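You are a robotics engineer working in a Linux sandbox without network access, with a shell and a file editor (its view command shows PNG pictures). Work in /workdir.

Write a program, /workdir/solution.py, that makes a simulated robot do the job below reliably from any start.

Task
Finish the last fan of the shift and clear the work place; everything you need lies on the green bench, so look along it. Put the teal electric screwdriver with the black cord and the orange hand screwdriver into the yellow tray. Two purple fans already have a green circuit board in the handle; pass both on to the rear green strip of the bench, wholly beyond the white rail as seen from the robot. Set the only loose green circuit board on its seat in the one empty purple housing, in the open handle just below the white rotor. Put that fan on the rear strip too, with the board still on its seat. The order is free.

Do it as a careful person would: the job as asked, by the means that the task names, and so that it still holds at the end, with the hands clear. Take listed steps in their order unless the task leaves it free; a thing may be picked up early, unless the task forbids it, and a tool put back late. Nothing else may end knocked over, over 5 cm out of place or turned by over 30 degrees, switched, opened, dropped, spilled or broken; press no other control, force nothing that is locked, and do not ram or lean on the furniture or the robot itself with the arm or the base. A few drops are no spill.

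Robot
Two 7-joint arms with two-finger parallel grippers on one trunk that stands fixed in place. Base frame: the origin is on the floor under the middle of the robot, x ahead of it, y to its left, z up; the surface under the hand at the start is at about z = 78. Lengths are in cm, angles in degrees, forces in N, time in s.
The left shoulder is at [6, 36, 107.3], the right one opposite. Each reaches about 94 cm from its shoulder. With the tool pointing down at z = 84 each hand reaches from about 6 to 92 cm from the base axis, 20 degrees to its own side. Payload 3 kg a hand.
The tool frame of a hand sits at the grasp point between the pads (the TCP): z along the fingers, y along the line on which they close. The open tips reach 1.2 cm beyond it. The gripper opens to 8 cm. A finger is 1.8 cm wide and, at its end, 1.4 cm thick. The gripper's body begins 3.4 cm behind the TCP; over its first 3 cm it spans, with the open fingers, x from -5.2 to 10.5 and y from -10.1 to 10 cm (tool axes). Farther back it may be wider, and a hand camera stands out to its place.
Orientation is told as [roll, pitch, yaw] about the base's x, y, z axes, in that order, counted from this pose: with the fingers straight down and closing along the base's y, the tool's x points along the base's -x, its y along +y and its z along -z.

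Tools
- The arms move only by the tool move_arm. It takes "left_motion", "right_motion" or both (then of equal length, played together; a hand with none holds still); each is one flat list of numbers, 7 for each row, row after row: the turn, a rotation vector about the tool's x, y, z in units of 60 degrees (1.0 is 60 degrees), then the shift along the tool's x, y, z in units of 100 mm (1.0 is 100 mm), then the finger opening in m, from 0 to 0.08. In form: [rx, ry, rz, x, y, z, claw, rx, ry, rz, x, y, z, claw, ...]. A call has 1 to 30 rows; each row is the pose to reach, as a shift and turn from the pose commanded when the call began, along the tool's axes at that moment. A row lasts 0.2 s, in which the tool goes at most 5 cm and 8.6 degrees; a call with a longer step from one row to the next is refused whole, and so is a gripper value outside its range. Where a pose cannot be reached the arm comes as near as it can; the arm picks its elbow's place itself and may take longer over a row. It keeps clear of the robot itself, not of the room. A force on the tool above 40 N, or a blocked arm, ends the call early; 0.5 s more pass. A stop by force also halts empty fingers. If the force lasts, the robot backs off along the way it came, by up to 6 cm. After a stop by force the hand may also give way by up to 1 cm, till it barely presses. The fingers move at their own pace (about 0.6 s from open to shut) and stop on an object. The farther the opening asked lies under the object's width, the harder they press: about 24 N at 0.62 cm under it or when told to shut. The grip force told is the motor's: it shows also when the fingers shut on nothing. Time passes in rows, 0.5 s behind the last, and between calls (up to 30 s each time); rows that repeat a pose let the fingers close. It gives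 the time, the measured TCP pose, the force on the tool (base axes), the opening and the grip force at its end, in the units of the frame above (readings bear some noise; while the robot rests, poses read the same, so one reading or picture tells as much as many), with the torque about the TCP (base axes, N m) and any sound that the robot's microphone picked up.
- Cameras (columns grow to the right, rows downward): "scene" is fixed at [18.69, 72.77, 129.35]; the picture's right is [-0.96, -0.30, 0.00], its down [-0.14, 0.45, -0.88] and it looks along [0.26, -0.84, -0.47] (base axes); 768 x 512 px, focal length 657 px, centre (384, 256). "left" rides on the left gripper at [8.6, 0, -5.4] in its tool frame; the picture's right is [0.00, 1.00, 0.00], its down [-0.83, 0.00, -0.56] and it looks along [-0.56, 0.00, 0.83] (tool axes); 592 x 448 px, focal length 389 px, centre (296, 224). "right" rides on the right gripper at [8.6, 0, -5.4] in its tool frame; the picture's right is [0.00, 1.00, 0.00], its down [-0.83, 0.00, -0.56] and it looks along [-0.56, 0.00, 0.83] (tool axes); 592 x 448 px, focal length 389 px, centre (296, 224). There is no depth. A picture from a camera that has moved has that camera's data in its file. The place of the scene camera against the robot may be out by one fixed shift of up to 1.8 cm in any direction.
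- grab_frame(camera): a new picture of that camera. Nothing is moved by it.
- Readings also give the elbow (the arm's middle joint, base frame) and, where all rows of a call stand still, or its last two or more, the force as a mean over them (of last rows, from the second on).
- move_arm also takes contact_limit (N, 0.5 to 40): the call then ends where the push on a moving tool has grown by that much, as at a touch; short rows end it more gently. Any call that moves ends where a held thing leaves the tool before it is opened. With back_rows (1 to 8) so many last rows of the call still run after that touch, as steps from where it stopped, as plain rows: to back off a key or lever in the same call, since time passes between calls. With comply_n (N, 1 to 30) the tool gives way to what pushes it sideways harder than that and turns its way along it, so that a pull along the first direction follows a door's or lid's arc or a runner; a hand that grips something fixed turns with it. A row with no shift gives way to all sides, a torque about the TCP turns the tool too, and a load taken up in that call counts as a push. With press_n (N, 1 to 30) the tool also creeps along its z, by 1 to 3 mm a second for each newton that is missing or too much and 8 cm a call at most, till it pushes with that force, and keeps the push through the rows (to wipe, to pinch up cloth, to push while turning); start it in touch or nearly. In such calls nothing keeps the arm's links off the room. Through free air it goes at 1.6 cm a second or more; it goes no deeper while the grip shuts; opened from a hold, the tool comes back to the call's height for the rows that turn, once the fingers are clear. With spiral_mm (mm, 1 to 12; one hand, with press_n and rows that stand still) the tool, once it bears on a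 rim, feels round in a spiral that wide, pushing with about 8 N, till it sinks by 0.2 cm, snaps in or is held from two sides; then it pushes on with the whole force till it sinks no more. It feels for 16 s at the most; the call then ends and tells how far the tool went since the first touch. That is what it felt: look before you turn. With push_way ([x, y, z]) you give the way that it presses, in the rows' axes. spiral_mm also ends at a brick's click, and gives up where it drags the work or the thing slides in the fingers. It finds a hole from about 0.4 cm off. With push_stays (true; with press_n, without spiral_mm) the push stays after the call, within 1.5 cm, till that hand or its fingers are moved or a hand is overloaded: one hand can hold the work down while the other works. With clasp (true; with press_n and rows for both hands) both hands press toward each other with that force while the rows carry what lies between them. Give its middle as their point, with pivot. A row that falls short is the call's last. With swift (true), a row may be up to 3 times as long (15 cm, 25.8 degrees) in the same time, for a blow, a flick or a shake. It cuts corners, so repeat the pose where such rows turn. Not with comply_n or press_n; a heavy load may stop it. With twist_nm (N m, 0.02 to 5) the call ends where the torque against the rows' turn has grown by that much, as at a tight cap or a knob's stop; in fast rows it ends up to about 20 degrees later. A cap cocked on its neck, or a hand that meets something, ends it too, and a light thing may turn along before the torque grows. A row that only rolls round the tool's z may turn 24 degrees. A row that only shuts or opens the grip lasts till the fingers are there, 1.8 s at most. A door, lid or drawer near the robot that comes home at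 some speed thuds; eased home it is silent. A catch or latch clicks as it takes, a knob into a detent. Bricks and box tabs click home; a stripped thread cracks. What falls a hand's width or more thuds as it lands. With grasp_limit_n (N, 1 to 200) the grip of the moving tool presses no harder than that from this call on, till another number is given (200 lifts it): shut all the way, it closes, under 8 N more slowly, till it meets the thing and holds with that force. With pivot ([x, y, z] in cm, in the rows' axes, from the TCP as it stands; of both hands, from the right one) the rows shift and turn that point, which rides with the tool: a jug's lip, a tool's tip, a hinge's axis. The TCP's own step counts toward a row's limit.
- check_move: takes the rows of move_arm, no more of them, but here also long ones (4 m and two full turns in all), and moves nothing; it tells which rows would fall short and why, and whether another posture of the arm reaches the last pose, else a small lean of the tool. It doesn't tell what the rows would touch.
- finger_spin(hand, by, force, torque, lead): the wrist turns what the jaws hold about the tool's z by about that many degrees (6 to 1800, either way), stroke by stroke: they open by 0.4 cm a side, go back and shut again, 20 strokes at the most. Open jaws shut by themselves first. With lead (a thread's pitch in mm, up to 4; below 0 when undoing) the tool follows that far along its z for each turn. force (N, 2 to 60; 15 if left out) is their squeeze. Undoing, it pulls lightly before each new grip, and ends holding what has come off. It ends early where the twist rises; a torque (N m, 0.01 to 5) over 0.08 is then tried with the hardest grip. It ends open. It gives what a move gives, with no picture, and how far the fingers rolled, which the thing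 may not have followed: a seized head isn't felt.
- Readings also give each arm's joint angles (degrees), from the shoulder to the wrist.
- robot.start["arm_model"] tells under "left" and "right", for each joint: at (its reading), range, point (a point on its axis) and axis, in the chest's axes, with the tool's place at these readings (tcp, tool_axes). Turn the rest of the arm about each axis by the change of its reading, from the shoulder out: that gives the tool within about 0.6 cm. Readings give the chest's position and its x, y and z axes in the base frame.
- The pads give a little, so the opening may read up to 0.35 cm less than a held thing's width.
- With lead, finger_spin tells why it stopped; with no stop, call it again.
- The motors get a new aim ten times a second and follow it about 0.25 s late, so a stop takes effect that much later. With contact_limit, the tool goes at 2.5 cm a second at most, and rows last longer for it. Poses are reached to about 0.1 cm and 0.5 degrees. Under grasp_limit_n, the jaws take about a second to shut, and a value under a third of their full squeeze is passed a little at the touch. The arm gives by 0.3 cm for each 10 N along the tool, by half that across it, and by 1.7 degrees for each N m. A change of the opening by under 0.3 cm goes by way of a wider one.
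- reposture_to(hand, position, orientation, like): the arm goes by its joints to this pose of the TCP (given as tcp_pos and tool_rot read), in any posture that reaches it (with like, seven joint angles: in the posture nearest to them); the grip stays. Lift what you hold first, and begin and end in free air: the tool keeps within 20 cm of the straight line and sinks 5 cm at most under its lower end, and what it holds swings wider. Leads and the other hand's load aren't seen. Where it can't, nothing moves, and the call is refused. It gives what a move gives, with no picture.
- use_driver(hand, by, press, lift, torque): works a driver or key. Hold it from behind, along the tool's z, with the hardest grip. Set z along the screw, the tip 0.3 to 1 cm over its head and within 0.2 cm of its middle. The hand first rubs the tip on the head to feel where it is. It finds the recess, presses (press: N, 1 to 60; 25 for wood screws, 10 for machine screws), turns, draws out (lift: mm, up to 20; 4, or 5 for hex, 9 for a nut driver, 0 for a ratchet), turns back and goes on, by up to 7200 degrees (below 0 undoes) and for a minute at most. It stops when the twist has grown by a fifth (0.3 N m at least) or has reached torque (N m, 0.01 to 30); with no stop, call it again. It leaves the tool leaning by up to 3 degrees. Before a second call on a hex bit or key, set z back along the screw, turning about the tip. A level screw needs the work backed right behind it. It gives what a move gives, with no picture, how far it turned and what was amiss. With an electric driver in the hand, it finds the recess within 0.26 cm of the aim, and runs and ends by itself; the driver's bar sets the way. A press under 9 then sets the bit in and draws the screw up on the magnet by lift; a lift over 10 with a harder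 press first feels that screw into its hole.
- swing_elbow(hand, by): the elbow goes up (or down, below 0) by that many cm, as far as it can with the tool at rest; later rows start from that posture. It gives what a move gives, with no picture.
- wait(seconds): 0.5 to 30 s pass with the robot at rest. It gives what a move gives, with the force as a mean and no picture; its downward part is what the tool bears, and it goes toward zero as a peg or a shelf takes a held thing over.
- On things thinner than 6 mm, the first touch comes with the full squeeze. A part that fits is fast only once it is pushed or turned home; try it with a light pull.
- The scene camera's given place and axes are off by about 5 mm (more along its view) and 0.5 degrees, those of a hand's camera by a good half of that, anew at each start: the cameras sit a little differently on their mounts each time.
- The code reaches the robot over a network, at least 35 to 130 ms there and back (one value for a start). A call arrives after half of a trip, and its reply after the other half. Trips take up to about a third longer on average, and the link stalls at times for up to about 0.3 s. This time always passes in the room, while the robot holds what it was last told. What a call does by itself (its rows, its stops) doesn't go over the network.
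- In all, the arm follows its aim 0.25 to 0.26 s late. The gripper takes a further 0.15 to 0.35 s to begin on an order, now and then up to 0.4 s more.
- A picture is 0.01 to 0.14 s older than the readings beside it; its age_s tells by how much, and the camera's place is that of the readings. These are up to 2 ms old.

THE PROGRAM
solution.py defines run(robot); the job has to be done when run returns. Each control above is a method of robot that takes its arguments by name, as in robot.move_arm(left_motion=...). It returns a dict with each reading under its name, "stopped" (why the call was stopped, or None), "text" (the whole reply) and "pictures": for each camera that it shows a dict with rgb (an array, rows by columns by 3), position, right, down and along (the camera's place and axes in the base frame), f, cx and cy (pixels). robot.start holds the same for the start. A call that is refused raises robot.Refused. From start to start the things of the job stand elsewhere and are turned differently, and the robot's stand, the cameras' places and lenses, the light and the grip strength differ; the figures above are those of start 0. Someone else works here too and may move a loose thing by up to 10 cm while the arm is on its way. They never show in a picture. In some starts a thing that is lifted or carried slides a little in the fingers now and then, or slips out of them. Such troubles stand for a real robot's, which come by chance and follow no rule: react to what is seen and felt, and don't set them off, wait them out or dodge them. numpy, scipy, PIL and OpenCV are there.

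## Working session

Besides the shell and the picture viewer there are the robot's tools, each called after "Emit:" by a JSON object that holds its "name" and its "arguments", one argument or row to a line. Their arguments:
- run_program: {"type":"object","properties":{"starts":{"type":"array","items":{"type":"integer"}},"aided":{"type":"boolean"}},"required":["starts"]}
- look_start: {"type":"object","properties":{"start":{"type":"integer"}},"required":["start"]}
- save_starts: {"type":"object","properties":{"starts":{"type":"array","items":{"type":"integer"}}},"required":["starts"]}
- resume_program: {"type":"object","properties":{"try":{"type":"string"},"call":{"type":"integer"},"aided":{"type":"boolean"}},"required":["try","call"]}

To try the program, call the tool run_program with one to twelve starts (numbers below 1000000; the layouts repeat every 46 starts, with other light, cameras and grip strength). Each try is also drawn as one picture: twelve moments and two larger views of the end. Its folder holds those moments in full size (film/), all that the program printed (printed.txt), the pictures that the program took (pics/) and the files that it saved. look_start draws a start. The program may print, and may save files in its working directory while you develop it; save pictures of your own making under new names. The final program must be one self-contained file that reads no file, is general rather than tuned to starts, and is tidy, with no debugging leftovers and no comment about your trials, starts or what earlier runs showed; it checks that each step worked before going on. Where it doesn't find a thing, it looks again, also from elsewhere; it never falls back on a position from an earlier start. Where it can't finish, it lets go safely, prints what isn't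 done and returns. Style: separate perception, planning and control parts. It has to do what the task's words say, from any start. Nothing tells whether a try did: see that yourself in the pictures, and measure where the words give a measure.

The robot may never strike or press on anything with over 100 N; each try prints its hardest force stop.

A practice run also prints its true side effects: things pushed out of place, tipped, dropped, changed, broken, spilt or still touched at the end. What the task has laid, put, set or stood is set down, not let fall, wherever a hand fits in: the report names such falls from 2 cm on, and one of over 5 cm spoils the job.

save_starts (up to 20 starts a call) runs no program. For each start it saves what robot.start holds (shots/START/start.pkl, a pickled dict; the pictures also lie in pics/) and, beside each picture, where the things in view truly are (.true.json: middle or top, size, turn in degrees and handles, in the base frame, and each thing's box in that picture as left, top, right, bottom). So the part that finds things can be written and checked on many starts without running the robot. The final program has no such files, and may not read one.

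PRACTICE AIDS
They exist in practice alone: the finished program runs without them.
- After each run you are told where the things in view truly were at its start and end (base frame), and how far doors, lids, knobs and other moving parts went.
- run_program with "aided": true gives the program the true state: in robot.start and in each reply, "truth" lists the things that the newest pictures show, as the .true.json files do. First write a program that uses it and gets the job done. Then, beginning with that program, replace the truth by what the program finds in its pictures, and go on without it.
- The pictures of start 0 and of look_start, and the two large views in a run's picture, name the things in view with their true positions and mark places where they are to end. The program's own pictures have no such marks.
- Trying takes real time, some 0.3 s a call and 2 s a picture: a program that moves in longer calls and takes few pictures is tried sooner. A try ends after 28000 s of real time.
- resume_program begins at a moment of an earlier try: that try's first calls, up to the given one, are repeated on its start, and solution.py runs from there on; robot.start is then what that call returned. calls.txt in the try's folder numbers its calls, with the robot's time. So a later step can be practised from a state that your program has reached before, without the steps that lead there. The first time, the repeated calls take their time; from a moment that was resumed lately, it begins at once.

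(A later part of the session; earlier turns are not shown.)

```bash
cd /workdir; cat src/a_head* src/b_models* src/c0_view*
```

```text
"""Finish the last fan and clear the bench.

Lengths are in cm and angles in degrees, in the robot's base frame unless a name says otherwise.
The parts: geometry, models of the things, perception, planning, control, and the job itself.
"""
from collections import Counter
from contextlib import contextmanager, suppress
from dataclasses import dataclass, replace
from functools import cached_property
from itertools import product

import cv2
import numpy as np
from scipy import ndimage
from scipy.optimize import least_squares
from scipy.spatial.transform import Rotation

# ----------------------------------------------------------------------------------------------
# Geometry
# ----------------------------------------------------------------------------------------------

BENCH_Z = 78.0
TRAVEL_Z = BENCH_Z + 12.0
UP = np.array([0.0, 0.0, 1.0])
TOOL_DOWN = np.diag([-1.0, 1.0, -1.0])
CAMERA_OFFSET = np.array([8.6, 0.0, -5.4])
CAMERA_AXIS = np.array([-0.5624, 0.0, 0.8269])
CAMERA_LEAN = 34.22
TIP_LENGTH = 1.2
WIDE_OPEN = 8.0
RELEASE = 0.9


def wrap(angle):
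    return (angle + 180.0) % 360.0 - 180.0


@dataclass(frozen=True)
class Pose:
    """A frame: its origin, and its turn as yaw about z after pitch about y after roll about x."""
    pos: np.ndarray
    yaw: float = 0.0
    pitch: float = 0.0
    roll: float = 0.0

    @staticmethod
    def of(pos, rot):
        angles = np.arctan2([rot[1, 0], -rot[2, 0], rot[2, 1]], [rot[0, 0], np.hypot(rot[0, 0], rot[1, 0]), rot[2, 2]])
        return Pose(np.array(pos, float), *np.degrees(angles))

    @cached_property
    def rot(self):
        angles = np.radians([self.yaw, self.pitch, self.roll])
        (cy, cp, cr), (sy, sp, sr) = np.cos(angles), np.sin(angles)
        return np.array([[cy * cp, cy * sp * sr - sy * cr, cy * sp * cr + sy * sr],
                         [sy * cp, sy * sp * sr + cy * cr, sy * sp * cr - cy * sr],
                         [-sp, cp * sr, cp * cr]])

    @property
    def values(self):
        return np.r_[self.pos, self.yaw, self.pitch, self.roll]

    @property
    def tool_axes(self):
        return self.rot @ TOOL_DOWN

    @property
    def tilt(self):
        return float(np.degrees(np.arccos(np.clip(self.rot[2, 2], -1.0, 1.0))))

    def world(self, points):
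        return np.asarray(points, float) @ self.rot.T + self.pos

    def local(self, points):
        return (np.asarray(points, float) - self.pos) @ self.rot

    def __matmul__(self, other):
        return Pose.of(self.world(other.pos), self.rot @ other.rot)

    def inverse(self):
        return Pose.of(self.local(np.zeros(3)), self.rot.T)

    def shifted(self, shift):
        return replace(self, pos=self.pos + shift)

    def raised(self, height):
        return self.shifted(UP * height)

    def turned(self, angle):
        return replace(self, yaw=self.yaw + angle)

    def backed(self, length):
        """Shifted along its own z."""
        return self.shifted(self.rot[:, 2] * length)

    def at_height(self, z):
        return self.raised(z - self.pos[2])


def pose(x, y, z, yaw=0.0, pitch=0.0, roll=0.0):
    return Pose(np.array([x, y, z], float), yaw, pitch, roll)


def turn_between(first, second):
    return float(np.degrees(Rotation.from_matrix(first.rot.T @ second.rot).magnitude()))


def distance(first, second):
    return float(np.linalg.norm(first.pos - second.pos))


def gaps(points, discs):
    """For each point and each disc (x, y, radius, ...), the level distance to the disc's rim."""
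    return np.linalg.norm(points[..., None, :2] - discs[:, :2], axis=-1) - discs[:, 2]


# ----------------------------------------------------------------------------------------------
# Models of the things, each in its own frame
# ----------------------------------------------------------------------------------------------

@dataclass(frozen=True)
class Patch:
    """Level points that should answer to a colour layer."""
    layer: str
    points: np.ndarray
    weight: float


@dataclass(frozen=True)
class Edge:
    """Points of an outline; the colour layer rises along their normals."""
    layer: str
    points: np.ndarray
    normals: np.ndarray


def spread(low, high, spacing):
    count = max(1, round(abs(high - low) / spacing))
    return low + (high - low) * (np.arange(count) + 0.5) / count


def area(layer, xs, ys, z, spacing, weight=1.0):
    x, y = np.meshgrid(spread(*xs, spacing), spread(*ys, spacing))
    return Patch(layer, np.c_[x.ravel(), y.ravel(), np.full(x.size, z)], weight)


def circle_points(centre, radius, z, count, arc=(0.0, 360.0)):
    angles = np.radians(spread(*arc, (arc[1] - arc[0]) / count))
    return np.c_[centre[0] + radius * np.cos(angles), centre[1] + radius * np.sin(angles), np.full(count, z)]


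def hoop(layer, centre, radius, z, count, weight=1.0, arc=(0.0, 360.0)):
    return Patch(layer, circle_points(centre, radius, z, count, arc), weight)


def line(layer, start, end, z, spacing=0.2):
    """A straight edge whose left side answers more strongly."""
    start, run = np.array(start, float), np.subtract(end, start)
    length = np.linalg.norm(run)
    points = start + np.outer(spread(0.0, 1.0, spacing / length), run)
    normal = np.array([-run[1], run[0], 0.0]) / length
    return [Edge(layer, np.c_[points, np.full(len(points), z)], np.tile(normal, (len(points), 1)))]


def box(layer, xs, ys, z, inside=1, sides="SENW", spacing=0.15):
    """The edges of a rectangle that answers more (inside=1) or less (-1) than what is around it."""
    (x0, x1), (y0, y1) = xs, ys
    runs = {"S": ((x0, y0), (x1, y0)), "E": ((x1, y0), (x1, y1)), "N": ((x1, y1), (x0, y1)), "W": ((x0, y1), (x0, y0))}
    return [edge for side in sides for edge in line(layer, *runs[side][::inside], z, spacing)]


def ring(layer, centre, radius, z, inside=1, count=12, arc=(0.0, 360.0)):
    points = circle_points(centre, radius, z, count, arc)
    return [Edge(layer, points, inside * (np.array([*centre, z]) - points) / radius)]


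@dataclass(frozen=True, eq=False)
class Grip:
    """The hand's pose in a thing's frame, its opening beforehand, the width it meets and how hard it presses."""
    pose: Pose
    opening: float
    width: float
    force: float = 200.0


def either_way(place, *details):
    """A grip, and the same one with the camera on the other side."""
    return [Grip(place @ pose(0, 0, 0, turn), *details) for turn in (180.0, 0.0)]


def snug(places, width):
    """Grips for tight places."""
    return [grip for place in places for grip in either_way(place, width + RELEASE, width)]


@dataclass(frozen=True, eq=False)
class Model:
    name: str
    patches: list
    edges: list
    anchor: Patch  # one telling point, from which a search starts
    grain: float  # how coarsely it may be searched for
    outline: list  # discs (x, y, radius, top) that cover it
    span: float = 36.0  # the camera's distance for a close look
    pass_mark: float = 0.72  # the least agreement of a match
    least_support: float = 0.25  # the least share of its edges that a close look has to bear out
    grips: tuple = ()  # lists of grips, the best first
    levels: tuple = (0.0,)  # the heights over the bench of what it may lie on
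    rest: Pose = pose(0, 0, 0)  # how it lies on a level surface
    carry_height: float = 2.2  # how far over the bare bench it is carried

    @cached_property
    def underside(self):
        """Points (x, y, z, radius) under it: the middle of each disc of its outline, and that disc's rim."""
        bottom = -self.rest.pos[2]
        rims = np.vstack([circle_points(disc[:2], disc[2], bottom, 8) for disc in self.outline])
        return np.vstack([[(x, y, bottom, radius) for x, y, radius, _ in self.outline], np.pad(rims, ((0, 0), (0, 1)))])


# The rail's frame has y along it and x away from the robot.
RAIL_HALF_WIDTH, RAIL_TOP = 2.0, 0.8
RAIL = Model(
    "white rail",
    patches=[area("pale", (-1.6, 1.6), (-45.0, 45.0), RAIL_TOP, 1.6, 2.0),
             *(area("bench", xs, (-45.0, 45.0), RAIL_TOP, 1.6) for xs in ((-3.4, -2.6), (2.4, 3.2)))],
    edges=box("ungreen", (-RAIL_HALF_WIDTH, RAIL_HALF_WIDTH), (-45.0, 45.0), RAIL_TOP, sides="EW", spacing=1.5),
    anchor=hoop("pale", (0.0, 0.0), 0.0, RAIL_TOP, 1),
    grain=0.5,
    outline=[],
)

# The hand's frame is that of its Pose: x away from the camera, y across the fingers, z up from the grasp point.
NEAR_FACE = pose(0, 0, 0, pitch=-90.0)


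def finger_blocks(gap):
    """The corners of each finger's pad and of its shank."""
    shapes = ([(-1.15, 0.0), (-1.15, 1.5), (0.8, 0.0), (0.8, 1.6)], [(0.7, 0.8), (0.7, 1.9), (3.4, 0.8), (3.4, 4.6)])
    return [np.array([(x, side * (gap / 2 + y), z) for z, y in shape for x in (-width, width)])
            for side in (-1, 1) for shape, width in zip(shapes, (0.95, 1.2))]


def hand_underside(gap):
    """Points (x, y, z, radius) on the underside of the fingers, the gripper's body and its camera."""
    fingers = [(x, side * (gap / 2 + y), z, 0.0) for side in (-1, 1) for x in (-0.9, 0.9)
               for y, z in ((0.0, -TIP_LENGTH), (1.5, -TIP_LENGTH), (1.9, 0.7), (2.8, 1.6), (3.7, 2.5))]
    body = [(x, y, 3.4, 0.0) for x in np.linspace(-5.2, 5.2, 5) for y in np.linspace(-10.1, 10.1, 9)]
    return np.array(fingers + body + [(x, y, 3.4, 0.0) for x in (-10.5, -8.0) for y in (-3.0, 0.0, 3.0)])


def finger_edges(gap):
    """In the frame NEAR_FACE: each finger's tip and back against the bench, and the seam between it and its pad."""
    edges = []
    for side in (-1, 1):
        tip = [(-0.99, side * (gap / 2 + y)) for y in (0.8, 0.2)][::side]
        seam = [(z, side * (gap / 2 + 0.97)) for z in (-0.6, 0.45)][::side]
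        back = [(z, side * (gap / 2 + 1.48)) for z in (0.45, -0.6)][::side]
        edges += line("ungreen", *tip, 0.78, 0.04) + line("light", *seam, 0.9, 0.08) + line("ungreen", *back, 0.9, 0.1)
    return edges


# A fan lies open side up on its head. x runs across the handle, y towards the head, z up from the foot.
HEAD = (0.0, 4.8)
POSTS = ((-0.139, 0.249), (0.562, -1.767))
BOSSES = ((2.815, 3.284), (-2.783, 3.237))


def wall_edge(side, inset, z, inside, low, high):
    """An edge along the top of a handle wall; the handle narrows towards its end."""
    return line("light", *[(side * (2.155 - inset + 0.0095 * y), y) for y in (low, high)][::side * inside], z, 0.3)


FAN_ENDS = [
    *(edge for boss in BOSSES for edge in ring("light", boss, 0.184, 3.605) + ring("light", boss, 0.077, 3.605, -1)),
    *ring("light", HEAD, 3.54, 3.56, 1, 14, (245, 300)), *ring("light", HEAD, 3.4, 3.58, -1, 20, (245, 345)),
    *ring("light", HEAD, 3.005, 3.6, 1, 20, (250, 345)),
    *(edge for xs in ((1.25, 1.9), (-1.9, -1.25)) for edge in box("light", xs, (-8.235, -8.093), 3.56, sides="SN")),
    *box("light", (-0.95, 0.95), (-8.532, -8.424), 3.46, sides="SN"),
]
FAN_SHELL = [
    *FAN_ENDS,
    *(edge for side, high in ((1, -0.8), (-1, 1.6))
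      for edge in wall_edge(side, 0.0, 3.61, 1, -7.9, high) + wall_edge(side, 0.177, 3.7, -1, -7.9, high)),
    *box("light", (-1.0, 0.9), (-2.4, -2.245), 3.36, sides="SN"), *box("light", (-0.9, 0.8), (0.727, 0.88), 3.36, sides="SN"),
]
# What the hand's camera sees of a fan while the hand holds a board over the seat.
FAN_ASLANT = FAN_ENDS + wall_edge(1, 0.177, 3.7, -1, -7.9, -2.8) + wall_edge(-1, 0.09, 3.7, 1, -7.9, -3.5)
EMPTY_SEAT = [
    *(edge for post in POSTS for edge in ring("light", post, 0.262, 3.065) + ring("light", post, 0.11, 3.065, -1)),
    *box("light", (-0.28, 0.5), (-0.845, -0.125), 2.39, -1),
]
FAN = Model(
    "fan",
    patches=[
        hoop("white", HEAD, 1.0, 5.0, 8, 2.0),
        hoop("pale", HEAD, 3.2, 3.8, 16),
        area("pale", (-1.5, 1.5), (-7.8, -2.8), 3.2, 1.0, 1.5),
        area("pale", (-2.0, -1.9), (-8.0, 1.5), 3.6, 0.9), area("pale", (1.9, 2.0), (-8.0, 1.5), 3.6, 0.9),
        area("bench", (-2.8, -2.6), (-8.0, -0.5), 3.0, 0.8), area("bench", (2.6, 2.8), (-8.0, -0.5), 3.0, 0.8),
        area("bench", (-2.0, 2.0), (-9.1, -8.9), 3.0, 0.8),
        hoop("bench", HEAD, 4.4, 3.0, 10, 0.5, arc=(20, 160)),
    ],
    edges=FAN_SHELL,
    anchor=hoop("white", HEAD, 0.0, 5.0, 1),
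    grain=0.8,
    outline=[(*HEAD, 3.9, 5.0), *((x, y, 1.4, 4.2) for x in (-1.0, 1.0) for y in (-7.4, -5.6, -3.8, -2.0, -0.2))],
    span=18.0,
    least_support=0.4,
    grips=(either_way(pose(0.0, -4.6, 3.0, 90.0), 6.2, 4.2), snug([pose(0.0, y, 3.0, 90.0) for y in (-4.6, -6.3)], 4.2)),
    levels=(0.0, RAIL_TOP),
)

# The board's frame is in the middle of its plate's upper face, with x towards the USB socket.
RINGS = ((-0.31, 1.006), (0.395, -1.004))
CHIPS = (((-1.36, -0.76), (0.44, 0.92)), ((-0.25, 0.055), (0.3, 0.585)), ((-0.66, -0.175), (-1.205, -0.905)))
SOCKETS = (((-1.584, -0.955), (-1.1, -0.1)), ((0.98, 1.585), (-1.355, -0.552)))
USB, COIL = ((0.97, 1.96), (0.19, 1.01)), ((0.28, 0.713), (-0.17, 0.785))
# Held by its narrow white socket, the board leaves its rim free to go into the housing.
SOCKET_GRIPS = either_way(pose(-1.1, -0.6, 0.28, pitch=-6.0) @ pose(0, 0, TIP_LENGTH), 1.5, 0.9, 8.0)
BOARD = Model(
    "circuit board",
    patches=[
        *(hoop("warm", centre, 0.18, 0.0, 6, 0.5) for centre in RINGS),
        *(area("warm", *socket, 0.5, 0.25, 0.7) for socket in SOCKETS),
        area("warm", (0.4, 0.6), (-0.1, 0.7), 0.15, 0.15),
        area("pale", (1.15, 1.85), (0.3, 0.9), 0.27, 0.25),
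        *(area("dim", *chip, 0.1, 0.2, 0.4) for chip in CHIPS),
        area("cool", (-0.8, 0.1), (-0.75, 0.7), 0.0, 0.3, 0.7), area("cool", (0.9, 1.5), (-0.35, 0.0), 0.0, 0.2, 0.3),
        area("busy", (-1.4, 1.4), (-1.2, 1.2), 0.0, 0.5, 0.7),
        hoop("bare", (0.15, 0.0), 2.9, -0.2, 20, 2.0),
    ],
    edges=[
        *(edge for centre in RINGS for edge in ring("light", centre, 0.24, 0.0) + ring("light", centre, 0.11, 0.0, -1)),
        *box("ungreen", *CHIPS[0], 0.05, sides="EW"), *box("ungreen", *CHIPS[1], 0.14), *box("ungreen", *CHIPS[2], 0.09),
        *(edge for socket in SOCKETS for edge in box("light", *socket, 0.525)),
        *box("ungreen", *USB, 0.27),
        *box("warmth", *COIL, 0.15),
    ],
    anchor=hoop("trim", (0.5, 0.3), 0.0, 0.15, 1),
    grain=0.25,
    outline=[(0.15, 0.0, 2.2, 1.0)],
    span=16.0,
    least_support=0.55,
    grips=(SOCKET_GRIPS + either_way(pose(0, 0, 0, pitch=-12.0) @ pose(0.17, 0.45, 0.9, 90.0), 4.8, 3.5, 8.0),),
    levels=(0.0, RAIL_TOP),
    rest=pose(0, 0, 0.44, pitch=12.0),
    carry_height=1.2,
)
# What the hand's own camera sees of a held board, looking over the USB socket at a slant.
HELD_BOARD = [edge for layer, xs, ys, z, inside, sides in (
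    ("ungreen", (1.05, 1.9), (0.156, 1.065), 0.15, 1, "SN"), ("ungreen", (0.89, 1.9), (0.3, 0.9), 0.27, 1, "W"),
    ("ungreen", (1.0, 1.535), (-1.3, -0.6), 0.0, 1, "E"), ("ungreen", (1.05, 1.55), (-1.355, -0.575), 0.525, 1, "SN"),
    ("light", (0.966, 1.55), (-1.3, -0.6), 0.525, 1, "W"), ("warmth", (0.196, 0.68), (-0.158, 0.785), 0.15, 1, "SNW"),
    ("ungreen", (-0.25, 0.055), (0.29, 0.614), 0.14, 1, "SN"), ("ungreen", (-0.66, -0.175), (-1.24, -0.887), 0.09, 1, "SN"),
    ("light", (-1.51, -0.991), (-0.95, -0.25), 0.525, 1, "E"), ("light", (-1.511, -1.071), (-0.95, -0.25), 0.525, -1, "EW"),
) for edge in box(layer, xs, ys, z, inside, sides, 0.08)] + ring("warmth", RINGS[0], 0.256, 0.0, 1, 20)
# Lines on the board that the motor's lead crosses when the board is under it, and when it is past the small socket too.
UNDER_MOTOR_LEAD = np.linspace((0.0, 0.6, 0.4), (1.7, 0.6, 0.4), 30)
BEHIND_SOCKET = np.linspace((0.0, -0.95, 0.525), (1.4, -0.95, 0.525), 30)
SEAT = pose(0.169, -0.76, 3.165)

# Both screwdrivers have x towards the tip and z up from what they lie on.
ELECTRIC = Model(
    "electric screwdriver",
    patches=[
        area("teal", (2.2, 8.0), (-1.9, 0.9), 3.0, 0.9, 2.0), area("teal", (-6.0, -1.0), (1.3, 2.1), 3.0, 0.8),
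        area("teal", (-6.0, -1.0), (-2.2, -1.6), 2.8, 0.8, 0.5), area("teal", (-6.8, -5.8), (-1.2, 0.8), 2.8, 0.7, 0.5),
        area("white", (-4.0, -1.2), (-0.1, 0.8), 3.8, 0.7), area("dark", (9.6, 11.0), (-1.4, 0.5), 2.8, 0.7),
        area("ground", (-6.0, 11.0), (-3.9, -3.7), 1.5, 1.0, 0.7), area("ground", (7.0, 15.0), (2.0, 2.2), 1.5, 1.0, 0.5),
    ],
    edges=[
        *line("teal", (1.0, -2.33), (6.0, -2.25), 1.9, 0.3), *line("teal", (7.5, 1.35), (1.5, 1.5), 1.9, 0.3),
        *line("teal", (-2.0, 2.57), (-4.8, 2.55), 1.9, 0.3), *line("teal", (-5.0, -2.55), (-3.2, -2.6), 1.9, 0.3),
        *line("teal", (8.85, -1.7), (8.85, -0.9), 2.6), *line("teal", (8.85, 0.0), (8.85, 0.8), 2.6),
        *line("teal", (-7.25, 0.2), (-7.25, -1.1), 2.3),
        *box("teal", (-4.2, -0.92), (-1.0, 0.95), 3.8, -1, spacing=0.3),
    ],
    anchor=hoop("teal", (5.0, -0.45), 0.0, 3.0, 1),
    grain=1.0,
    outline=[(-12.0, -0.4, 0.8, 2.5), (-10.8, 2.0, 0.8, 3.2), (-9.3, 0.7, 1.8, 2.8), (-7.0, 0.3, 2.2, 3.6),
             (7.0, -0.45, 2.0, 3.7), (10.0, -0.45, 1.7, 3.4),
             *((x, 0.0, radius, top) for x in (-4.0, -1.5, 1.0, 4.0) for radius, top in ((3.0, 2.9), (2.1, 3.8))),
             (13.0, -0.45, 1.1, 2.5), (15.0, -0.45, 0.9, 2.2), (16.4, -0.45, 0.6, 2.2)],
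    span=26.0,
    pass_mark=0.62,
    grips=(either_way(pose(-0.75, 0.0, 1.9), 7.0, 5.05),
           snug([pose(-0.75, 0.0, z, pitch=pitch) for z in (1.9, 2.5) for pitch in (0.0, 12.0, -12.0)], 5.05),
           snug([pose(7.3, -0.45, z) for z in (1.9, 2.5)], 3.6) + snug([pose(-4.9, 0.0, z) for z in (1.9, 2.5)], 5.05)),
)
MANUAL = Model(
    "hand screwdriver",
    patches=[
        area("orange", (-10.4, -9.2), (-1.2, 1.2), 2.2, 0.5), area("orange", (-2.3, -0.3), (-1.0, 1.0), 2.2, 0.5, 2.0),
        area("drab", (-8.6, -3.0), (-1.1, 1.1), 2.4, 0.7, 2.0), area("drab", (1.0, 8.0), (-0.1, 0.1), 1.4, 0.7, 0.5),
        area("ground", (-10.0, 8.0), (2.2, 2.4), 1.5, 1.2, 0.5), area("ground", (-10.0, 8.0), (-2.4, -2.2), 1.5, 1.2, 0.5),
    ],
    edges=[
        *box("orange", (-2.5, -0.05), (-0.7, 0.7), 2.3, sides="W"), *line("orange", (-0.05, 0.4), (-0.05, 0.9), 1.6),
        *line("orange", (-0.05, -0.9), (-0.05, -0.4), 1.6), *line("orange", (-10.65, 0.5), (-10.65, -0.5), 1.6),
        *box("orange", (-2.3, -0.5), (-1.3, 1.3), 1.5, sides="SN"),
        *box("ungreen", (-9.5, -5.0), (-1.62, 1.62), 1.55, sides="SN", spacing=0.3),
        *box("ungreen", (0.8, 8.2), (-0.28, 0.24), 1.4, sides="SN", spacing=0.5),
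    ],
    anchor=hoop("orange", (-1.3, 0.0), 0.0, 2.2, 1),
    grain=0.7,
    outline=[*((x, 0.0, radius, top) for x in (-9.0, -7.0, -5.0, -3.0, -1.2) for radius, top in ((1.8, 2.4), (1.2, 3.2))),
             *((x, 0.0, 0.9, 1.8) for x in np.linspace(1.0, 9.0, 6))],
    span=24.0,
    grips=(either_way(pose(-4.3, 0.0, 1.9), 5.2, 3.1),
           snug([pose(-4.3, 0.0, z, pitch=pitch) for z in (1.9, 2.3) for pitch in (0.0, 12.0, -12.0)], 3.1),
           snug([pose(x, 0.0, z) for x in (-1.5, -7.0) for z in (1.9, 2.3)], 3.0)),
)

# The tray and the box of screws have y along their length.
TRAY_FLOOR, TRAY_INSIDE = 0.3, np.array([10.0, 15.0])
TRAY = Model(
    "yellow tray",
    patches=[
        *(area("yellow", (x - 0.2, x + 0.2), (-14.0, 14.0), 4.0, 2.0) for x in (-10.2, 10.2)),
        *(area("yellow", (-9.0, 9.0), (y - 0.2, y + 0.2), 4.0, 2.0) for y in (-15.2, 15.2)),
        *(area("unyellow", (x - 0.2, x + 0.2), (-14.0, 14.0), 4.0, 2.0, 0.5) for x in (-12.0, 12.0)),
        *(area("unyellow", (-9.0, 9.0), (y - 0.2, y + 0.2), 4.0, 2.0, 0.5) for y in (-17.0, 17.0)),
    ],
    edges=[*box("yellow", (-11.0, 11.0), (-13.0, 13.0), 3.9, sides="EW", spacing=1.0),
           *box("yellow", (-8.0, 8.0), (-16.0, 16.0), 3.9, sides="SN", spacing=1.0)],
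    anchor=hoop("yellow", (0.0, 0.0), 0.0, TRAY_FLOOR, 1),
    grain=2.0,
    outline=[*((x, y, 0.7, 4.0) for x in (-10.5, 10.5) for y in np.linspace(-15.5, 15.5, 32)),
             *((x, y, 0.7, 4.0) for x in np.linspace(-9.5, 9.5, 20) for y in (-15.5, 15.5))],
)
# Slantwise and side by side, the screwdrivers lie flat in the tray, with room around them for the fingers.
TRAY_LAYOUTS = ({MANUAL: pose(5.2, 2.7, TRAY_FLOOR, -74.6), ELECTRIC: pose(-1.1, -2.1, TRAY_FLOOR, 116.0)},
                {MANUAL: pose(-5.2, 2.7, TRAY_FLOOR, -105.4), ELECTRIC: pose(1.1, -1.7, TRAY_FLOOR, 66.0)})
SCREW_BOX = Model(
    "box of screws",
    patches=[
        area("drab", (-4.2, 4.2), (-7.0, 7.0), 2.8, 1.2, 3.0), area("busy", (-3.5, 3.5), (-6.5, 6.5), 2.5, 1.5),
        *(area("bench", (x - 0.2, x + 0.2), (-7.0, 7.0), 2.0, 1.2, 0.5) for x in (-5.4, 5.4)),
        *(area("bench", (-4.0, 4.0), (y - 0.2, y + 0.2), 2.0, 1.2, 0.5) for y in (-8.2, 8.2)),
    ],
    edges=[],
    anchor=hoop("drab", (0.0, 0.0), 0.0, 2.8, 1),
    grain=1.5,
    outline=[(x, y, 1.7, 3.0) for x in np.linspace(-3.1, 3.1, 4) for y in np.linspace(-6.0, 6.0, 7)],
)


# ----------------------------------------------------------------------------------------------
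# Perception
# ----------------------------------------------------------------------------------------------

def ramp(values, low, high):
    return np.clip((values - low) / (high - low), 0.0, 1.0)


def colour_layers(rgb):
    """For each name, how well each pixel answers to it, mostly from 0 to 1."""
    red, green, blue = cv2.split(rgb.astype(np.float32))
    light = (red + green + blue) / 3.0
    level = light + 15.0
    greenness = np.minimum(green - red, green - blue) / level
    warmth = (red - blue) / level
    mean = cv2.GaussianBlur(light, (0, 0), 1.5)
    busy = ramp(np.sqrt(cv2.GaussianBlur((light - mean) ** 2, (0, 0), 1.5)) / (mean + 15.0), 0.03, 0.12)
    bench = ramp(greenness, 0.02, 0.08)
    neutral = (1.0 - bench) * ramp(np.abs(warmth), 0.45, 0.25)
    warm = ramp(warmth, 0.0, 0.12) * ramp(greenness, 0.2, 0.1)
    yellow = ramp(warmth, 0.25, 0.6) * ramp(green / (red + 1.0), 0.72, 0.82)
    return {
        "light": light / 255.0,
        "warmth": warmth,
        "ungreen": -np.clip(greenness, -0.1, 0.25) * 3.0,
        "bench": bench,
        "ground": np.maximum(bench, yellow),
        "bare": bench * (1.0 - busy),
        "busy": busy,
        "dark": ramp(light, 85.0, 55.0) * ramp(greenness, 0.3, 0.15),
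        "pale": neutral * ramp(light, 40.0, 75.0),
        "white": neutral * ramp(light, 110.0, 160.0),
        "drab": neutral * ramp(light, 200.0, 150.0),
        "dim": ramp(light / (cv2.GaussianBlur(light, (0, 0), 8.0) + 1.0), 1.0, 0.85),
        "warm": warm,
        "trim": warm * busy,
        "cool": 1.0 - warm,
        "yellow": yellow,
        "unyellow": 1.0 - yellow,
        "orange": ramp(warmth, 0.25, 0.5) * ramp(green / (red + 1.0), 0.82, 0.72),
        "red": ramp((red - green) / level, 0.4, 0.7),
        "teal": ramp(-warmth, 0.3, 0.55) * ramp((blue - green) / level, 0.0, 0.1),
    }


class View:
    """One picture of a hand's camera. mount is that camera's correction: a shift, then a turn."""

    def __init__(self, picture, tool, gap, mount):
        self.rgb = np.asarray(picture["rgb"])
        self.tool, self.gap, self.mount = tool, gap, mount
        self.told_position = tool.pos + tool.tool_axes @ CAMERA_OFFSET
        self.told_axes = Rotation.from_matrix(np.array([picture[k] for k in ("right", "down", "along")]).T).as_matrix()
        self.focal = float(picture["f"])
        self.centre = np.array([picture["cx"], picture["cy"]], float) - 0.5
        self.layers = colour_layers(self.rgb)
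        self.clear = self.mask(finger_blocks(gap))

    def mask(self, blocks):
        """The pixels that none of these blocks, given by their corners in the hand's frame, hides."""
        clear = np.ones(self.rgb.shape[:2], np.uint8)
        for corners in blocks:
            cv2.fillConvexPoly(clear, cv2.convexHull(self.project(self.tool.world(corners)).round().astype(np.int32)), 0)
        clear[:2], clear[-2:], clear[:, :2], clear[:, -2:] = 0, 0, 0, 0
        return clear.astype(bool)

    def camera(self, mount=None):
        mount = self.mount if mount is None else mount
        return (self.told_position + self.told_axes @ mount[:3],
                self.told_axes @ Rotation.from_rotvec(mount[3:], degrees=True).as_matrix())

    def project(self, points, mount=None):
        position, axes = self.camera(mount)
        seen = (points - position) @ axes
        return self.centre + self.focal * seen[..., :2] / np.maximum(seen[..., 2:], 0.5)

    def onto_level(self, pixels, z):
        position, axes = self.camera()
        rays = np.c_[(pixels - self.centre) / self.focal, np.ones(len(pixels))] @ axes.T
        return position + rays * ((z - position[2]) / np.minimum(rays[:, 2], -0.05))[:, None]

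    def indices(self, pixels):
        height, width = self.clear.shape
        return (np.clip(pixels[..., 1] + 0.5, 0, height - 1).astype(np.intp),
                np.clip(pixels[..., 0] + 0.5, 0, width - 1).astype(np.intp))

    def shows(self, points):
        return self.clear[self.indices(self.project(points))]

    def sample(self, layer, pixels):
        return ndimage.map_coordinates(self.layers[layer], [pixels[..., 1], pixels[..., 0]], order=1, mode="nearest")
```

```bash
cd /workdir; cat src/c1_fit* src/c2_search* src/c3_bench*
```

```text
@dataclass(frozen=True)
class Fit:
    """A thing's pose, and the share of its outline that the pictures bore out."""
    pose: Pose
    support: float


def find_edge(view, edge, place, reach):
    """Look along an edge's normals for its true place in a picture, up to reach cm either way."""
    pixels = view.project(place.world(edge.points))
    across = (view.project(place.world(edge.points + 0.01 * edge.normals)) - pixels) / 0.01
    along = view.project(place.world(edge.points + 0.01 * np.cross(UP, edge.normals))) - pixels
    normals = along[:, ::-1] * [1.0, -1.0] / np.linalg.norm(along, axis=1, keepdims=True)
    scale = np.sum(normals * across, axis=1)
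    normals *= np.sign(scale)[:, None]
    span = max(2.0, reach * float(np.median(np.abs(scale))))
    offsets = np.arange(-np.ceil(span) - 1.5, np.ceil(span) + 1.6, 0.5)
    probes = pixels[:, None] + offsets[:, None] * normals[:, None]
    profile = sum(view.sample(edge.layer, probes + side * normals[:, None, ::-1] * [1.0, -1.0]) for side in (-1, 0, 1)) / 3
    slope = ndimage.gaussian_filter1d(profile, 1.4, order=1, mode="nearest") * 2.0
    left, middle, right = slope[:, 1:-3], slope[:, 2:-2], slope[:, 3:-1]
    merit = middle * ((middle >= left) & (middle > right)) * np.exp(-0.5 * (offsets[2:-2] / span) ** 2)
    best = np.arange(len(pixels)), merit.argmax(axis=1)
    left, middle, right = left[best], middle[best], right[best]
    found = offsets[2:-2][best[1]] + 0.25 * (right - left) / np.maximum(2 * middle - left - right, 1e-6)
    seen = view.clear[view.indices(probes)].all(axis=1)
    weights = ramp(merit[best], 0.008, 0.04) * seen
    return pixels + normals * (found * (weights > 0))[:, None], normals, weights, seen


def gauss_newton_step(misses, values, weights, tolerance, expected, leeway):
    """One step of a fit that discounts misses beyond the tolerance and leans towards expected values."""
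    now = misses(values)
    jacobian = np.array([misses(values + 1e-3 * nudge) - now for nudge in np.diag(leeway)]).T / 1e-3
    weighted = jacobian.T * (weights / (1.0 + (now / tolerance) ** 2))
    step = np.linalg.solve(weighted @ jacobian + np.eye(len(values)), weighted @ now + (values - expected) / leeway)
    return values - step * leeway


FLAT = np.array([1.0, 1.0, 0.0, 1.0, 0.0, 0.0])
LEVEL = np.array([1.0, 1.0, 1.0, 1.0, 0.0, 0.0])
ROUND = np.array([1.0, 1.0, 1.0, 1.0, 1.0, 0.0])
FREE = np.ones(6)
MOUNT_LEEWAY = np.array([0.3, 0.3, 0.3, 0.15, 0.15, 0.15])


def fit_outline(edges, views, place, freedom=FLAT, reaches=(0.25, 0.12, 0.07, 0.05), calibrate=False):
    """Bring a pose to where the edges meet the pictures; with calibrate, the camera's mount too."""
    points = np.vstack([edge.points for edge in edges])
    state = np.r_[place.values, views[0].mount]
    free = np.flatnonzero(np.r_[freedom, np.full(6, calibrate)])
    start, leeway = state.copy(), np.array([2.0, 2.0, 1.0, 20.0, 10.0, 10.0, *MOUNT_LEEWAY])
    start[6:] *= not calibrate

    def misses(values, matches):
        state[free] = values
        world = pose(*state[:6]).world(points)
        return np.array([np.sum((view.project(world, state[6:] if calibrate else None) - pixels) * normals, axis=1)
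                         for view, (pixels, normals, _, _) in zip(views, matches)])

    for reach in reaches:
        found = [[find_edge(view, edge, pose(*state[:6]), reach) for edge in edges] for view in views]
        matches = [[np.concatenate(part) for part in zip(*in_view)] for in_view in found]
        weights = np.array([match[2] for match in matches])
        for _ in range(3):
            state[free] = gauss_newton_step(lambda values: misses(values, matches).ravel(), state[free], weights.ravel(),
                                            max(0.5, 6.0 * reach), start[free], leeway[free])
        if calibrate:
            views[0].mount[:] = state[6:]
    borne_out = (np.abs(misses(state[free], matches)) < 1.2) & (weights > 0.2)
    seen = np.array([match[3] for match in matches])
    return Fit(pose(*state[:6]), float(borne_out.sum() / max(seen.sum(), 0.4 * seen.size)))


def snap_outline(edges, views, places, radius, freedom=FLAT, tries=3):
    """The best fit within a radius of any of these poses, from the few shifts at which the edges show most contrast."""
    steps = np.arange(-radius, radius + 0.01, 0.08)
    shifts = np.stack([*np.meshgrid(steps, steps), np.zeros((len(steps),) * 2)], axis=-1)
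    contrast = np.zeros((len(places), *shifts.shape[:2]))
    for (place, scores), view, edge in product(zip(places, contrast), views, edges):
        inner, outer = (view.sample(edge.layer, view.project(place.world(edge.points + side * edge.normals) + shifts[:, :, None]))
                        for side in (0.05, -0.05))
        scores += np.clip(inner - outer, -0.15, 0.15).sum(axis=-1)
    peaks = np.argwhere(contrast == ndimage.maximum_filter(contrast, (3, 5, 5)))
    peaks = peaks[np.argsort(-contrast[tuple(peaks.T)])[:tries]]
    starts = [places[k].shifted(shifts[row, column]) for k, row, column in peaks]
    return max((fit_outline(edges, views, start, freedom) for start in starts), key=lambda fit: fit.support)


def agreement(model, views, places):
    """How well the pictures agree, from 0 to 1, with a model at each (x, y, z, yaw, pitch, roll)."""
    points = np.vstack([patch.points for patch in model.patches])
    turns = Rotation.from_euler("ZYX", places[:, 3:], degrees=True).as_matrix()
    world = points @ turns.transpose(0, 2, 1) + places[:, None, :3]
    ends = np.cumsum([len(patch.points) for patch in model.patches])
    total, seen = np.full(world.shape[:2], 0.004, np.float32), np.full(world.shape[:2], 0.01, np.float32)
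    for view in views:
        near = np.flatnonzero(view.shows(world[:, ::12]).any(axis=1))
        rows, columns = view.indices(view.project(world[near]))
        clear = view.clear[rows, columns]
        values = [view.layers[patch.layer][rows[:, end - len(patch.points):end], columns[:, end - len(patch.points):end]]
                  for patch, end in zip(model.patches, ends)]
        total[near] += np.hstack(values) * clear
        seen[near] += clear
    weights = np.concatenate([np.full(len(patch.points), patch.weight / len(patch.points)) for patch in model.patches])
    return (total / seen) @ weights / weights.sum()


def seeds(model, views, level, allowed):
    """Places of the model at rest on a level that put its anchor on a pixel of its colour."""
    anchor = model.rest.world(model.anchor.points[0])
    spots = []
    for view in views:
        rows, columns = np.nonzero((view.layers[model.anchor.layer] > 0.6) & view.clear)
        spots.append(view.onto_level(np.c_[columns, rows], level + anchor[2])[:, :2])
    spots = np.unique(np.round(np.vstack(spots) / model.grain), axis=0) * model.grain
    spots = spots[allowed(spots)] if len(spots) else spots
    turned = [pose(0, 0, level, yaw) @ pose(*-anchor[:2], 0.0) @ model.rest for yaw in range(0, 360, 12)]
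    return np.vstack([np.pad(spots, ((0, 0), (0, 4))) + place.values for place in turned])


def climb(model, views, place, freedom=FLAT):
    """The best agreement near a place, and where it is."""
    moves = np.array(list(product(*[(0.0, -1.0, 1.0) if free else (0.0,) for free in freedom])))
    for size in (0.5,) * int(freedom.sum()) + (0.25, 0.25, 0.25, 0.12, 0.12):
        places = place + moves * size * np.repeat([model.grain, 10.0], 3)
        scores = agreement(model, views, places)
        place = places[scores.argmax()]
    return float(scores.max()), pose(*place)


def search(model, views, allowed, count=1, level=BENCH_Z):
    """The poses of a model's best separate matches; allowed(points) picks where to look."""
    places = seeds(model, views, level, allowed)
    if not len(places):
        return []
    scores = np.concatenate([agreement(model, views, part) for part in np.array_split(places, len(places) // 3000 + 1)])
    found = []
    for _ in range(count + 4):
        if scores.max() <= 0.0:
            break
        place = places[scores.argmax()]
        found.append(climb(model, views, place))
        scores[(np.linalg.norm(places[:, :2] - place[:2], axis=1) < 4.0 * model.grain)
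               & (np.abs(wrap(places[:, 3] - place[3])) < 40.0)] = 0.0
    matches = []
    for score, place in sorted(found, key=lambda match: -match[0]):
        anchor = place.world(model.anchor.points)
        if score > model.pass_mark and all(np.linalg.norm(anchor - other.world(model.anchor.points)) > 5.0 for other in matches):
            matches.append(place)
    return matches[:count]


def refine(model, views, place):
    """A match brought to its edges."""
    fit = max((snap_outline(model.edges, views, [place.raised(level).turned(turn) for turn in (-3, 0, 3)], model.grain)
               for level in model.levels), key=lambda fit: fit.support)
    for start in (place, fit.pose.at_height(BENCH_Z)):
        if model is FAN and fit.support < 0.8:
            leaning = fit_leaning_fan(views, start)
            fit = leaning if leaning.support > fit.support + 0.1 else fit
    return fit


def fit_leaning_fan(views, place):
    """The full pose of a fan that may stand half on the rail."""
    pivot = pose(0.0, -1.0, 3.6)
    places = [(place @ pivot).raised(lift) @ pose(0, 0, 0, *angles) @ pivot.inverse()
              for lift in (0.0, 0.7, 1.4) for angles in product((-2.5, 0.0, 2.5), (-7, 0, 7), range(-12, 13, 3))]
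    return snap_outline(FAN.edges, views, places, 1.3, FREE, tries=8)


def fit_leaning_driver(model, views, place):
    """The full pose of a screwdriver that may lie on the edge of something, from views of both sides."""
    _, place = max((climb(model, views, place.raised(lift).values, ROUND) for lift in (0.0, 1.5, 3.0)), key=lambda match: match[0])
    return snap_outline(model.edges, views, [place], 0.5, ROUND)


def mount_from_fingers(picture, tool):
    """A camera's correction, from where it sees its own open fingers, and the support for it."""
    view = View(picture, tool, WIDE_OPEN, np.zeros(6))
    view.clear = view.mask([])
    fit = fit_outline(finger_edges(WIDE_OPEN), [view], tool @ NEAR_FACE, np.zeros(6), (0.6, 0.4, 0.25, 0.12, 0.07, 0.05), True)
    return view.mount, fit.support


def mount_from_fan(views, fan):
    """Correct the camera that took these views, from all sides of a fan; gives the fan's fit."""
    points = np.vstack([edge.points for edge in FAN_SHELL])[::4]
    pixels = [view.project(snap_outline(FAN_SHELL, [view], [fan], 0.8, LEVEL).pose.world(points)) for view in views]

    def misses(state):
        world = pose(*state[:2], fan.pos[2], state[2]).world(points)
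        return np.r_[np.ravel([view.project(world, state[3:]) for view in views] - np.array(pixels)), 2.0 * state[3:] / MOUNT_LEEWAY]

    state = least_squares(misses, np.r_[fan.pos[:2], fan.yaw, views[0].mount]).x
    views[0].mount[:] = state[3:]
    return fit_outline(FAN_SHELL, views, pose(*state[:2], fan.pos[2], state[2]), FLAT, (0.12, 0.07, 0.05), True)


def find_rail(views):
    places = np.array([(x, 0, BENCH_Z, yaw, 0, 0) for x in np.arange(45.0, 90.0, RAIL.grain) for yaw in np.arange(-10.0, 10.1, 1.0)])
    scores = agreement(RAIL, views, places)
    if scores.max() < RAIL.pass_mark:
        return None
    return fit_outline(RAIL.edges, views, pose(*places[scores.argmax()]), FLAT, (0.8, 0.4)).pose


def emptiness(view, fan):
    """How much more a fan's seat looks bare than covered by a board."""
    return (fit_outline(EMPTY_SEAT, [view], fan, FLAT, (0.1, 0.05)).support
            - snap_outline(BOARD.edges, [view], [fan @ SEAT], 0.3).support)


def fit_tilted_board(views, place):
    """The board's full pose, from views of several sides."""
    starts = [replace(place, pitch=place.pitch + pitch, roll=place.roll + roll)
              for pitch, roll in ((0, 0), (-12, 0), (12, 0), (-8, 8), (-8, -8))]
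    return max((fit_outline(BOARD.edges, views, start, FREE) for start in starts), key=lambda fit: fit.support)


def board_on_fan(view, fan):
    """Where the board lies on a fan, or None."""
    places = [fan.pose @ SEAT]
    for place in search(replace(BOARD, pass_mark=0.0), [view], lambda spots: gaps(spots, fan.discs).min(axis=1) < 0.0,
                        level=fan.pose.pos[2] + 2.9):
        places += [replace(place, pitch=pitch) for pitch in (0.0, 20.0)]
    fit = max((snap_outline(BOARD.edges, [view], [place], 0.4, FREE) for place in places), key=lambda fit: fit.support)
    return fit.pose if fit.support > 0.58 else None


def board_in_hand(view, hold):
    """The hand's true pose in the frame of the board that it holds, or None; hold is what that pose last was."""
    def fits(expected):
        yield fit_outline(HELD_BOARD, [view], expected, FREE, (0.15, 0.1, 0.07, 0.05))
        for pitch, radius in ((0.0, 0.2), (10.0, 0.5), (-10.0, 0.5), (22.0, 0.5), (-22.0, 0.5)):
            yield snap_outline(HELD_BOARD, [view], [expected @ pose(0, 0, 0, pitch=pitch)], radius, FREE)

    return next((fit.pose.inverse() @ view.tool for fit in fits(view.tool @ hold.inverse()) if fit.support > 0.62), None)


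def fan_under_hand(view, fan):
    """A fan's pose as seen past the held board, or None."""
    fits = (snap_outline(FAN_ASLANT, [view], [fan.turned(turn) for turn in np.arange(-most, most + 0.1, 2.5)], radius, LEVEL)
            for most, radius in ((5.0, 0.8), (25.0, 1.5)))
    return next((fit.pose for fit in fits if fit.support > 0.6), None)


def lead_crosses(view, points):
    return view.sample("red", view.project(points)).max() > 0.5


def is_near(place, goal, within, degrees):
    return distance(place, goal) < within and turn_between(place, goal) < degrees


def is_seated(board, gap=0.14):
    """Whether a board, given in its fan's frame, lies on the seat or at most a gap above it."""
    off = board.pos - SEAT.pos
    return np.linalg.norm(off[:2]) < 0.25 and off[2] < gap and board.tilt < 3.5 and abs(board.yaw) < 6.0


def is_over_seat(board):
    """Whether a board, given in its fan's frame, lies over the seat, if only on a lead."""
    off = board.pos - SEAT.pos
    return np.linalg.norm(off[:2]) < 0.4 and off[2] < 0.55 and board.tilt < 10.0


@dataclass(eq=False)
class Thing:
    """Something on the bench; its pose is None until it has been seen."""
    model: Model
    pose: Pose = None

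    @property
    def discs(self):
        return self.discs_at(self.pose)

    def discs_at(self, place):
        """The discs (x, y, radius, top) that would cover it there."""
        outline = np.array(self.model.outline)
        tops = place.world(outline[:, [0, 1, 3]])
        return np.c_[tops[:, :2], outline[:, 2], tops[:, 2]]

    def middle_at(self, place):
        discs = self.discs_at(place)
        low, high = discs.min(axis=0), discs.max(axis=0)
        return np.r_[(low[:2] + high[:2]) / 2, 0.4 * place.pos[2] + 0.6 * high[3]]

    @contextmanager
    def supposed_at(self, place):
        actual, self.pose = self.pose, place
        try:
            yield
        finally:
            self.pose = actual

    def still_in(self, view):
        fit = fit_outline(self.model.edges, [view], self.pose)
        return fit.support > 0.7 * self.model.least_support and distance(fit.pose, self.pose) < 0.6


class Bench:
    """What is known of the work place."""
    CELLS = np.stack(np.meshgrid(np.arange(10.0, 110.0), np.arange(-90.0, 90.0), BENCH_Z, indexing="ij"), axis=-1)[:, :, 0]

    def __init__(self):
        self.tray, self.screw_box, self.board = Thing(TRAY), Thing(SCREW_BOX), Thing(BOARD)
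        self.drivers, self.fans = [Thing(MANUAL), Thing(ELECTRIC)], [Thing(FAN) for _ in range(3)]
        self.large = [self.tray, *self.fans, *self.drivers, self.screw_box]
        self.rail = self.open_fan = None
        self.green = np.zeros(self.CELLS.shape[:2], bool)
        self.top, self.free_space = np.zeros(self.green.shape), np.zeros(self.green.shape)

    def is_on_fan(self, thing):
        return thing is self.board and thing.pose.pos[2] > BENCH_Z + 2.0

    def obstacles(self, *but):
        things = [thing for thing in (*self.large, self.board) if thing.pose is not None and thing not in but and not self.is_on_fan(thing)]
        return np.vstack([np.empty((0, 4)), *(thing.discs for thing in things)])

    def map_values(self, chart, points):
        return ndimage.map_coordinates(chart, (points[:, :2] - self.CELLS[0, 0, :2]).T, order=1)

    def room(self, points):
        """How far these points are from the bench's edge and from large things of no known kind."""
        return self.map_values(self.free_space, points)

    def read(self, views):
        """Take what is still unknown from views of the whole bench."""
        self.rail = self.rail or find_rail(views)
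        for view in views:
            self.green |= view.shows(self.CELLS) & (view.sample("bench", view.project(self.CELLS)) > 0.5)
        cells = cv2.findNonZero(cv2.medianBlur(self.green.astype(np.uint8), 5))
        if cells is not None:
            cv2.fillConvexPoly(self.top, cv2.convexHull(cells), 1.0)
        for thing in self.large:
            if thing.pose is None:
                thing.pose = next(iter(self.candidates(thing, views)), None)
        covered = gaps(self.CELLS, self.obstacles()).min(axis=-1, initial=np.inf) < 1.5
        self.free_space = ndimage.distance_transform_edt(ndimage.median_filter(self.green | covered, 9))
        if self.board.pose is None:
            self.board.pose = next(iter(self.candidates(self.board, views)), None)

    def matches(self, thing, views, allowed, count):
        """The likeliest poses of a thing on the bench or, for a screwdriver, on top of something."""
        return (search(thing.model, views, allowed, count)
                or (search(thing.model, views, allowed, count, BENCH_Z + 2.0) if thing in self.drivers else []))

    def candidates(self, thing, views):
        """The likeliest poses of a thing, apart from where others lie."""
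        others = self.obstacles(thing, self.board, self.tray if thing in self.drivers else None)

        def allowed(spots):
            beside_others = gaps(spots, others).min(axis=1, initial=np.inf) > 0.0
            return beside_others & (self.room(spots) > 1.0 if thing is self.board else self.map_values(self.top, spots) > 0.9)

        return self.matches(thing, views, allowed, 3)

    def fit_near(self, thing, view, guess):
        """A thing's fit in a close look, or None if it does not lie about where it was guessed to."""
        places = self.matches(thing, [view], lambda spots: gaps(spots, thing.discs_at(guess)).min(axis=1) < 1.0, 1)
        return refine(thing.model, [view], places[0]) if places else None

    def may_lean(self, thing, place):
        """Whether a thing that seems to be at this place may lie partly on something else."""
        discs = thing.discs_at(place)
        return (place.pos[2] > BENCH_Z + 1.0 or self.touches_rail(discs)
                or (gaps(discs, self.obstacles(thing)) - discs[:, 2:3]).min(initial=np.inf) < -0.8)

    def past_rail(self, discs):
        """How far each disc lies beyond the rail's far edge."""
        return self.rail.local(discs[:, :3])[:, 0] - discs[:, 2] - RAIL_HALF_WIDTH

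    def short_of_rail(self, discs):
        """How far each disc lies before the rail's near edge."""
        return -self.rail.local(discs[:, :3])[:, 0] - discs[:, 2] - RAIL_HALF_WIDTH

    def touches_rail(self, discs):
        return bool((np.maximum(self.past_rail(discs), self.short_of_rail(discs)) < 0.0).any())

    def in_tray(self, discs):
        return bool((np.abs(self.tray.pose.local(discs[:, :3])[:, :2]) < TRAY_INSIDE).all())
```

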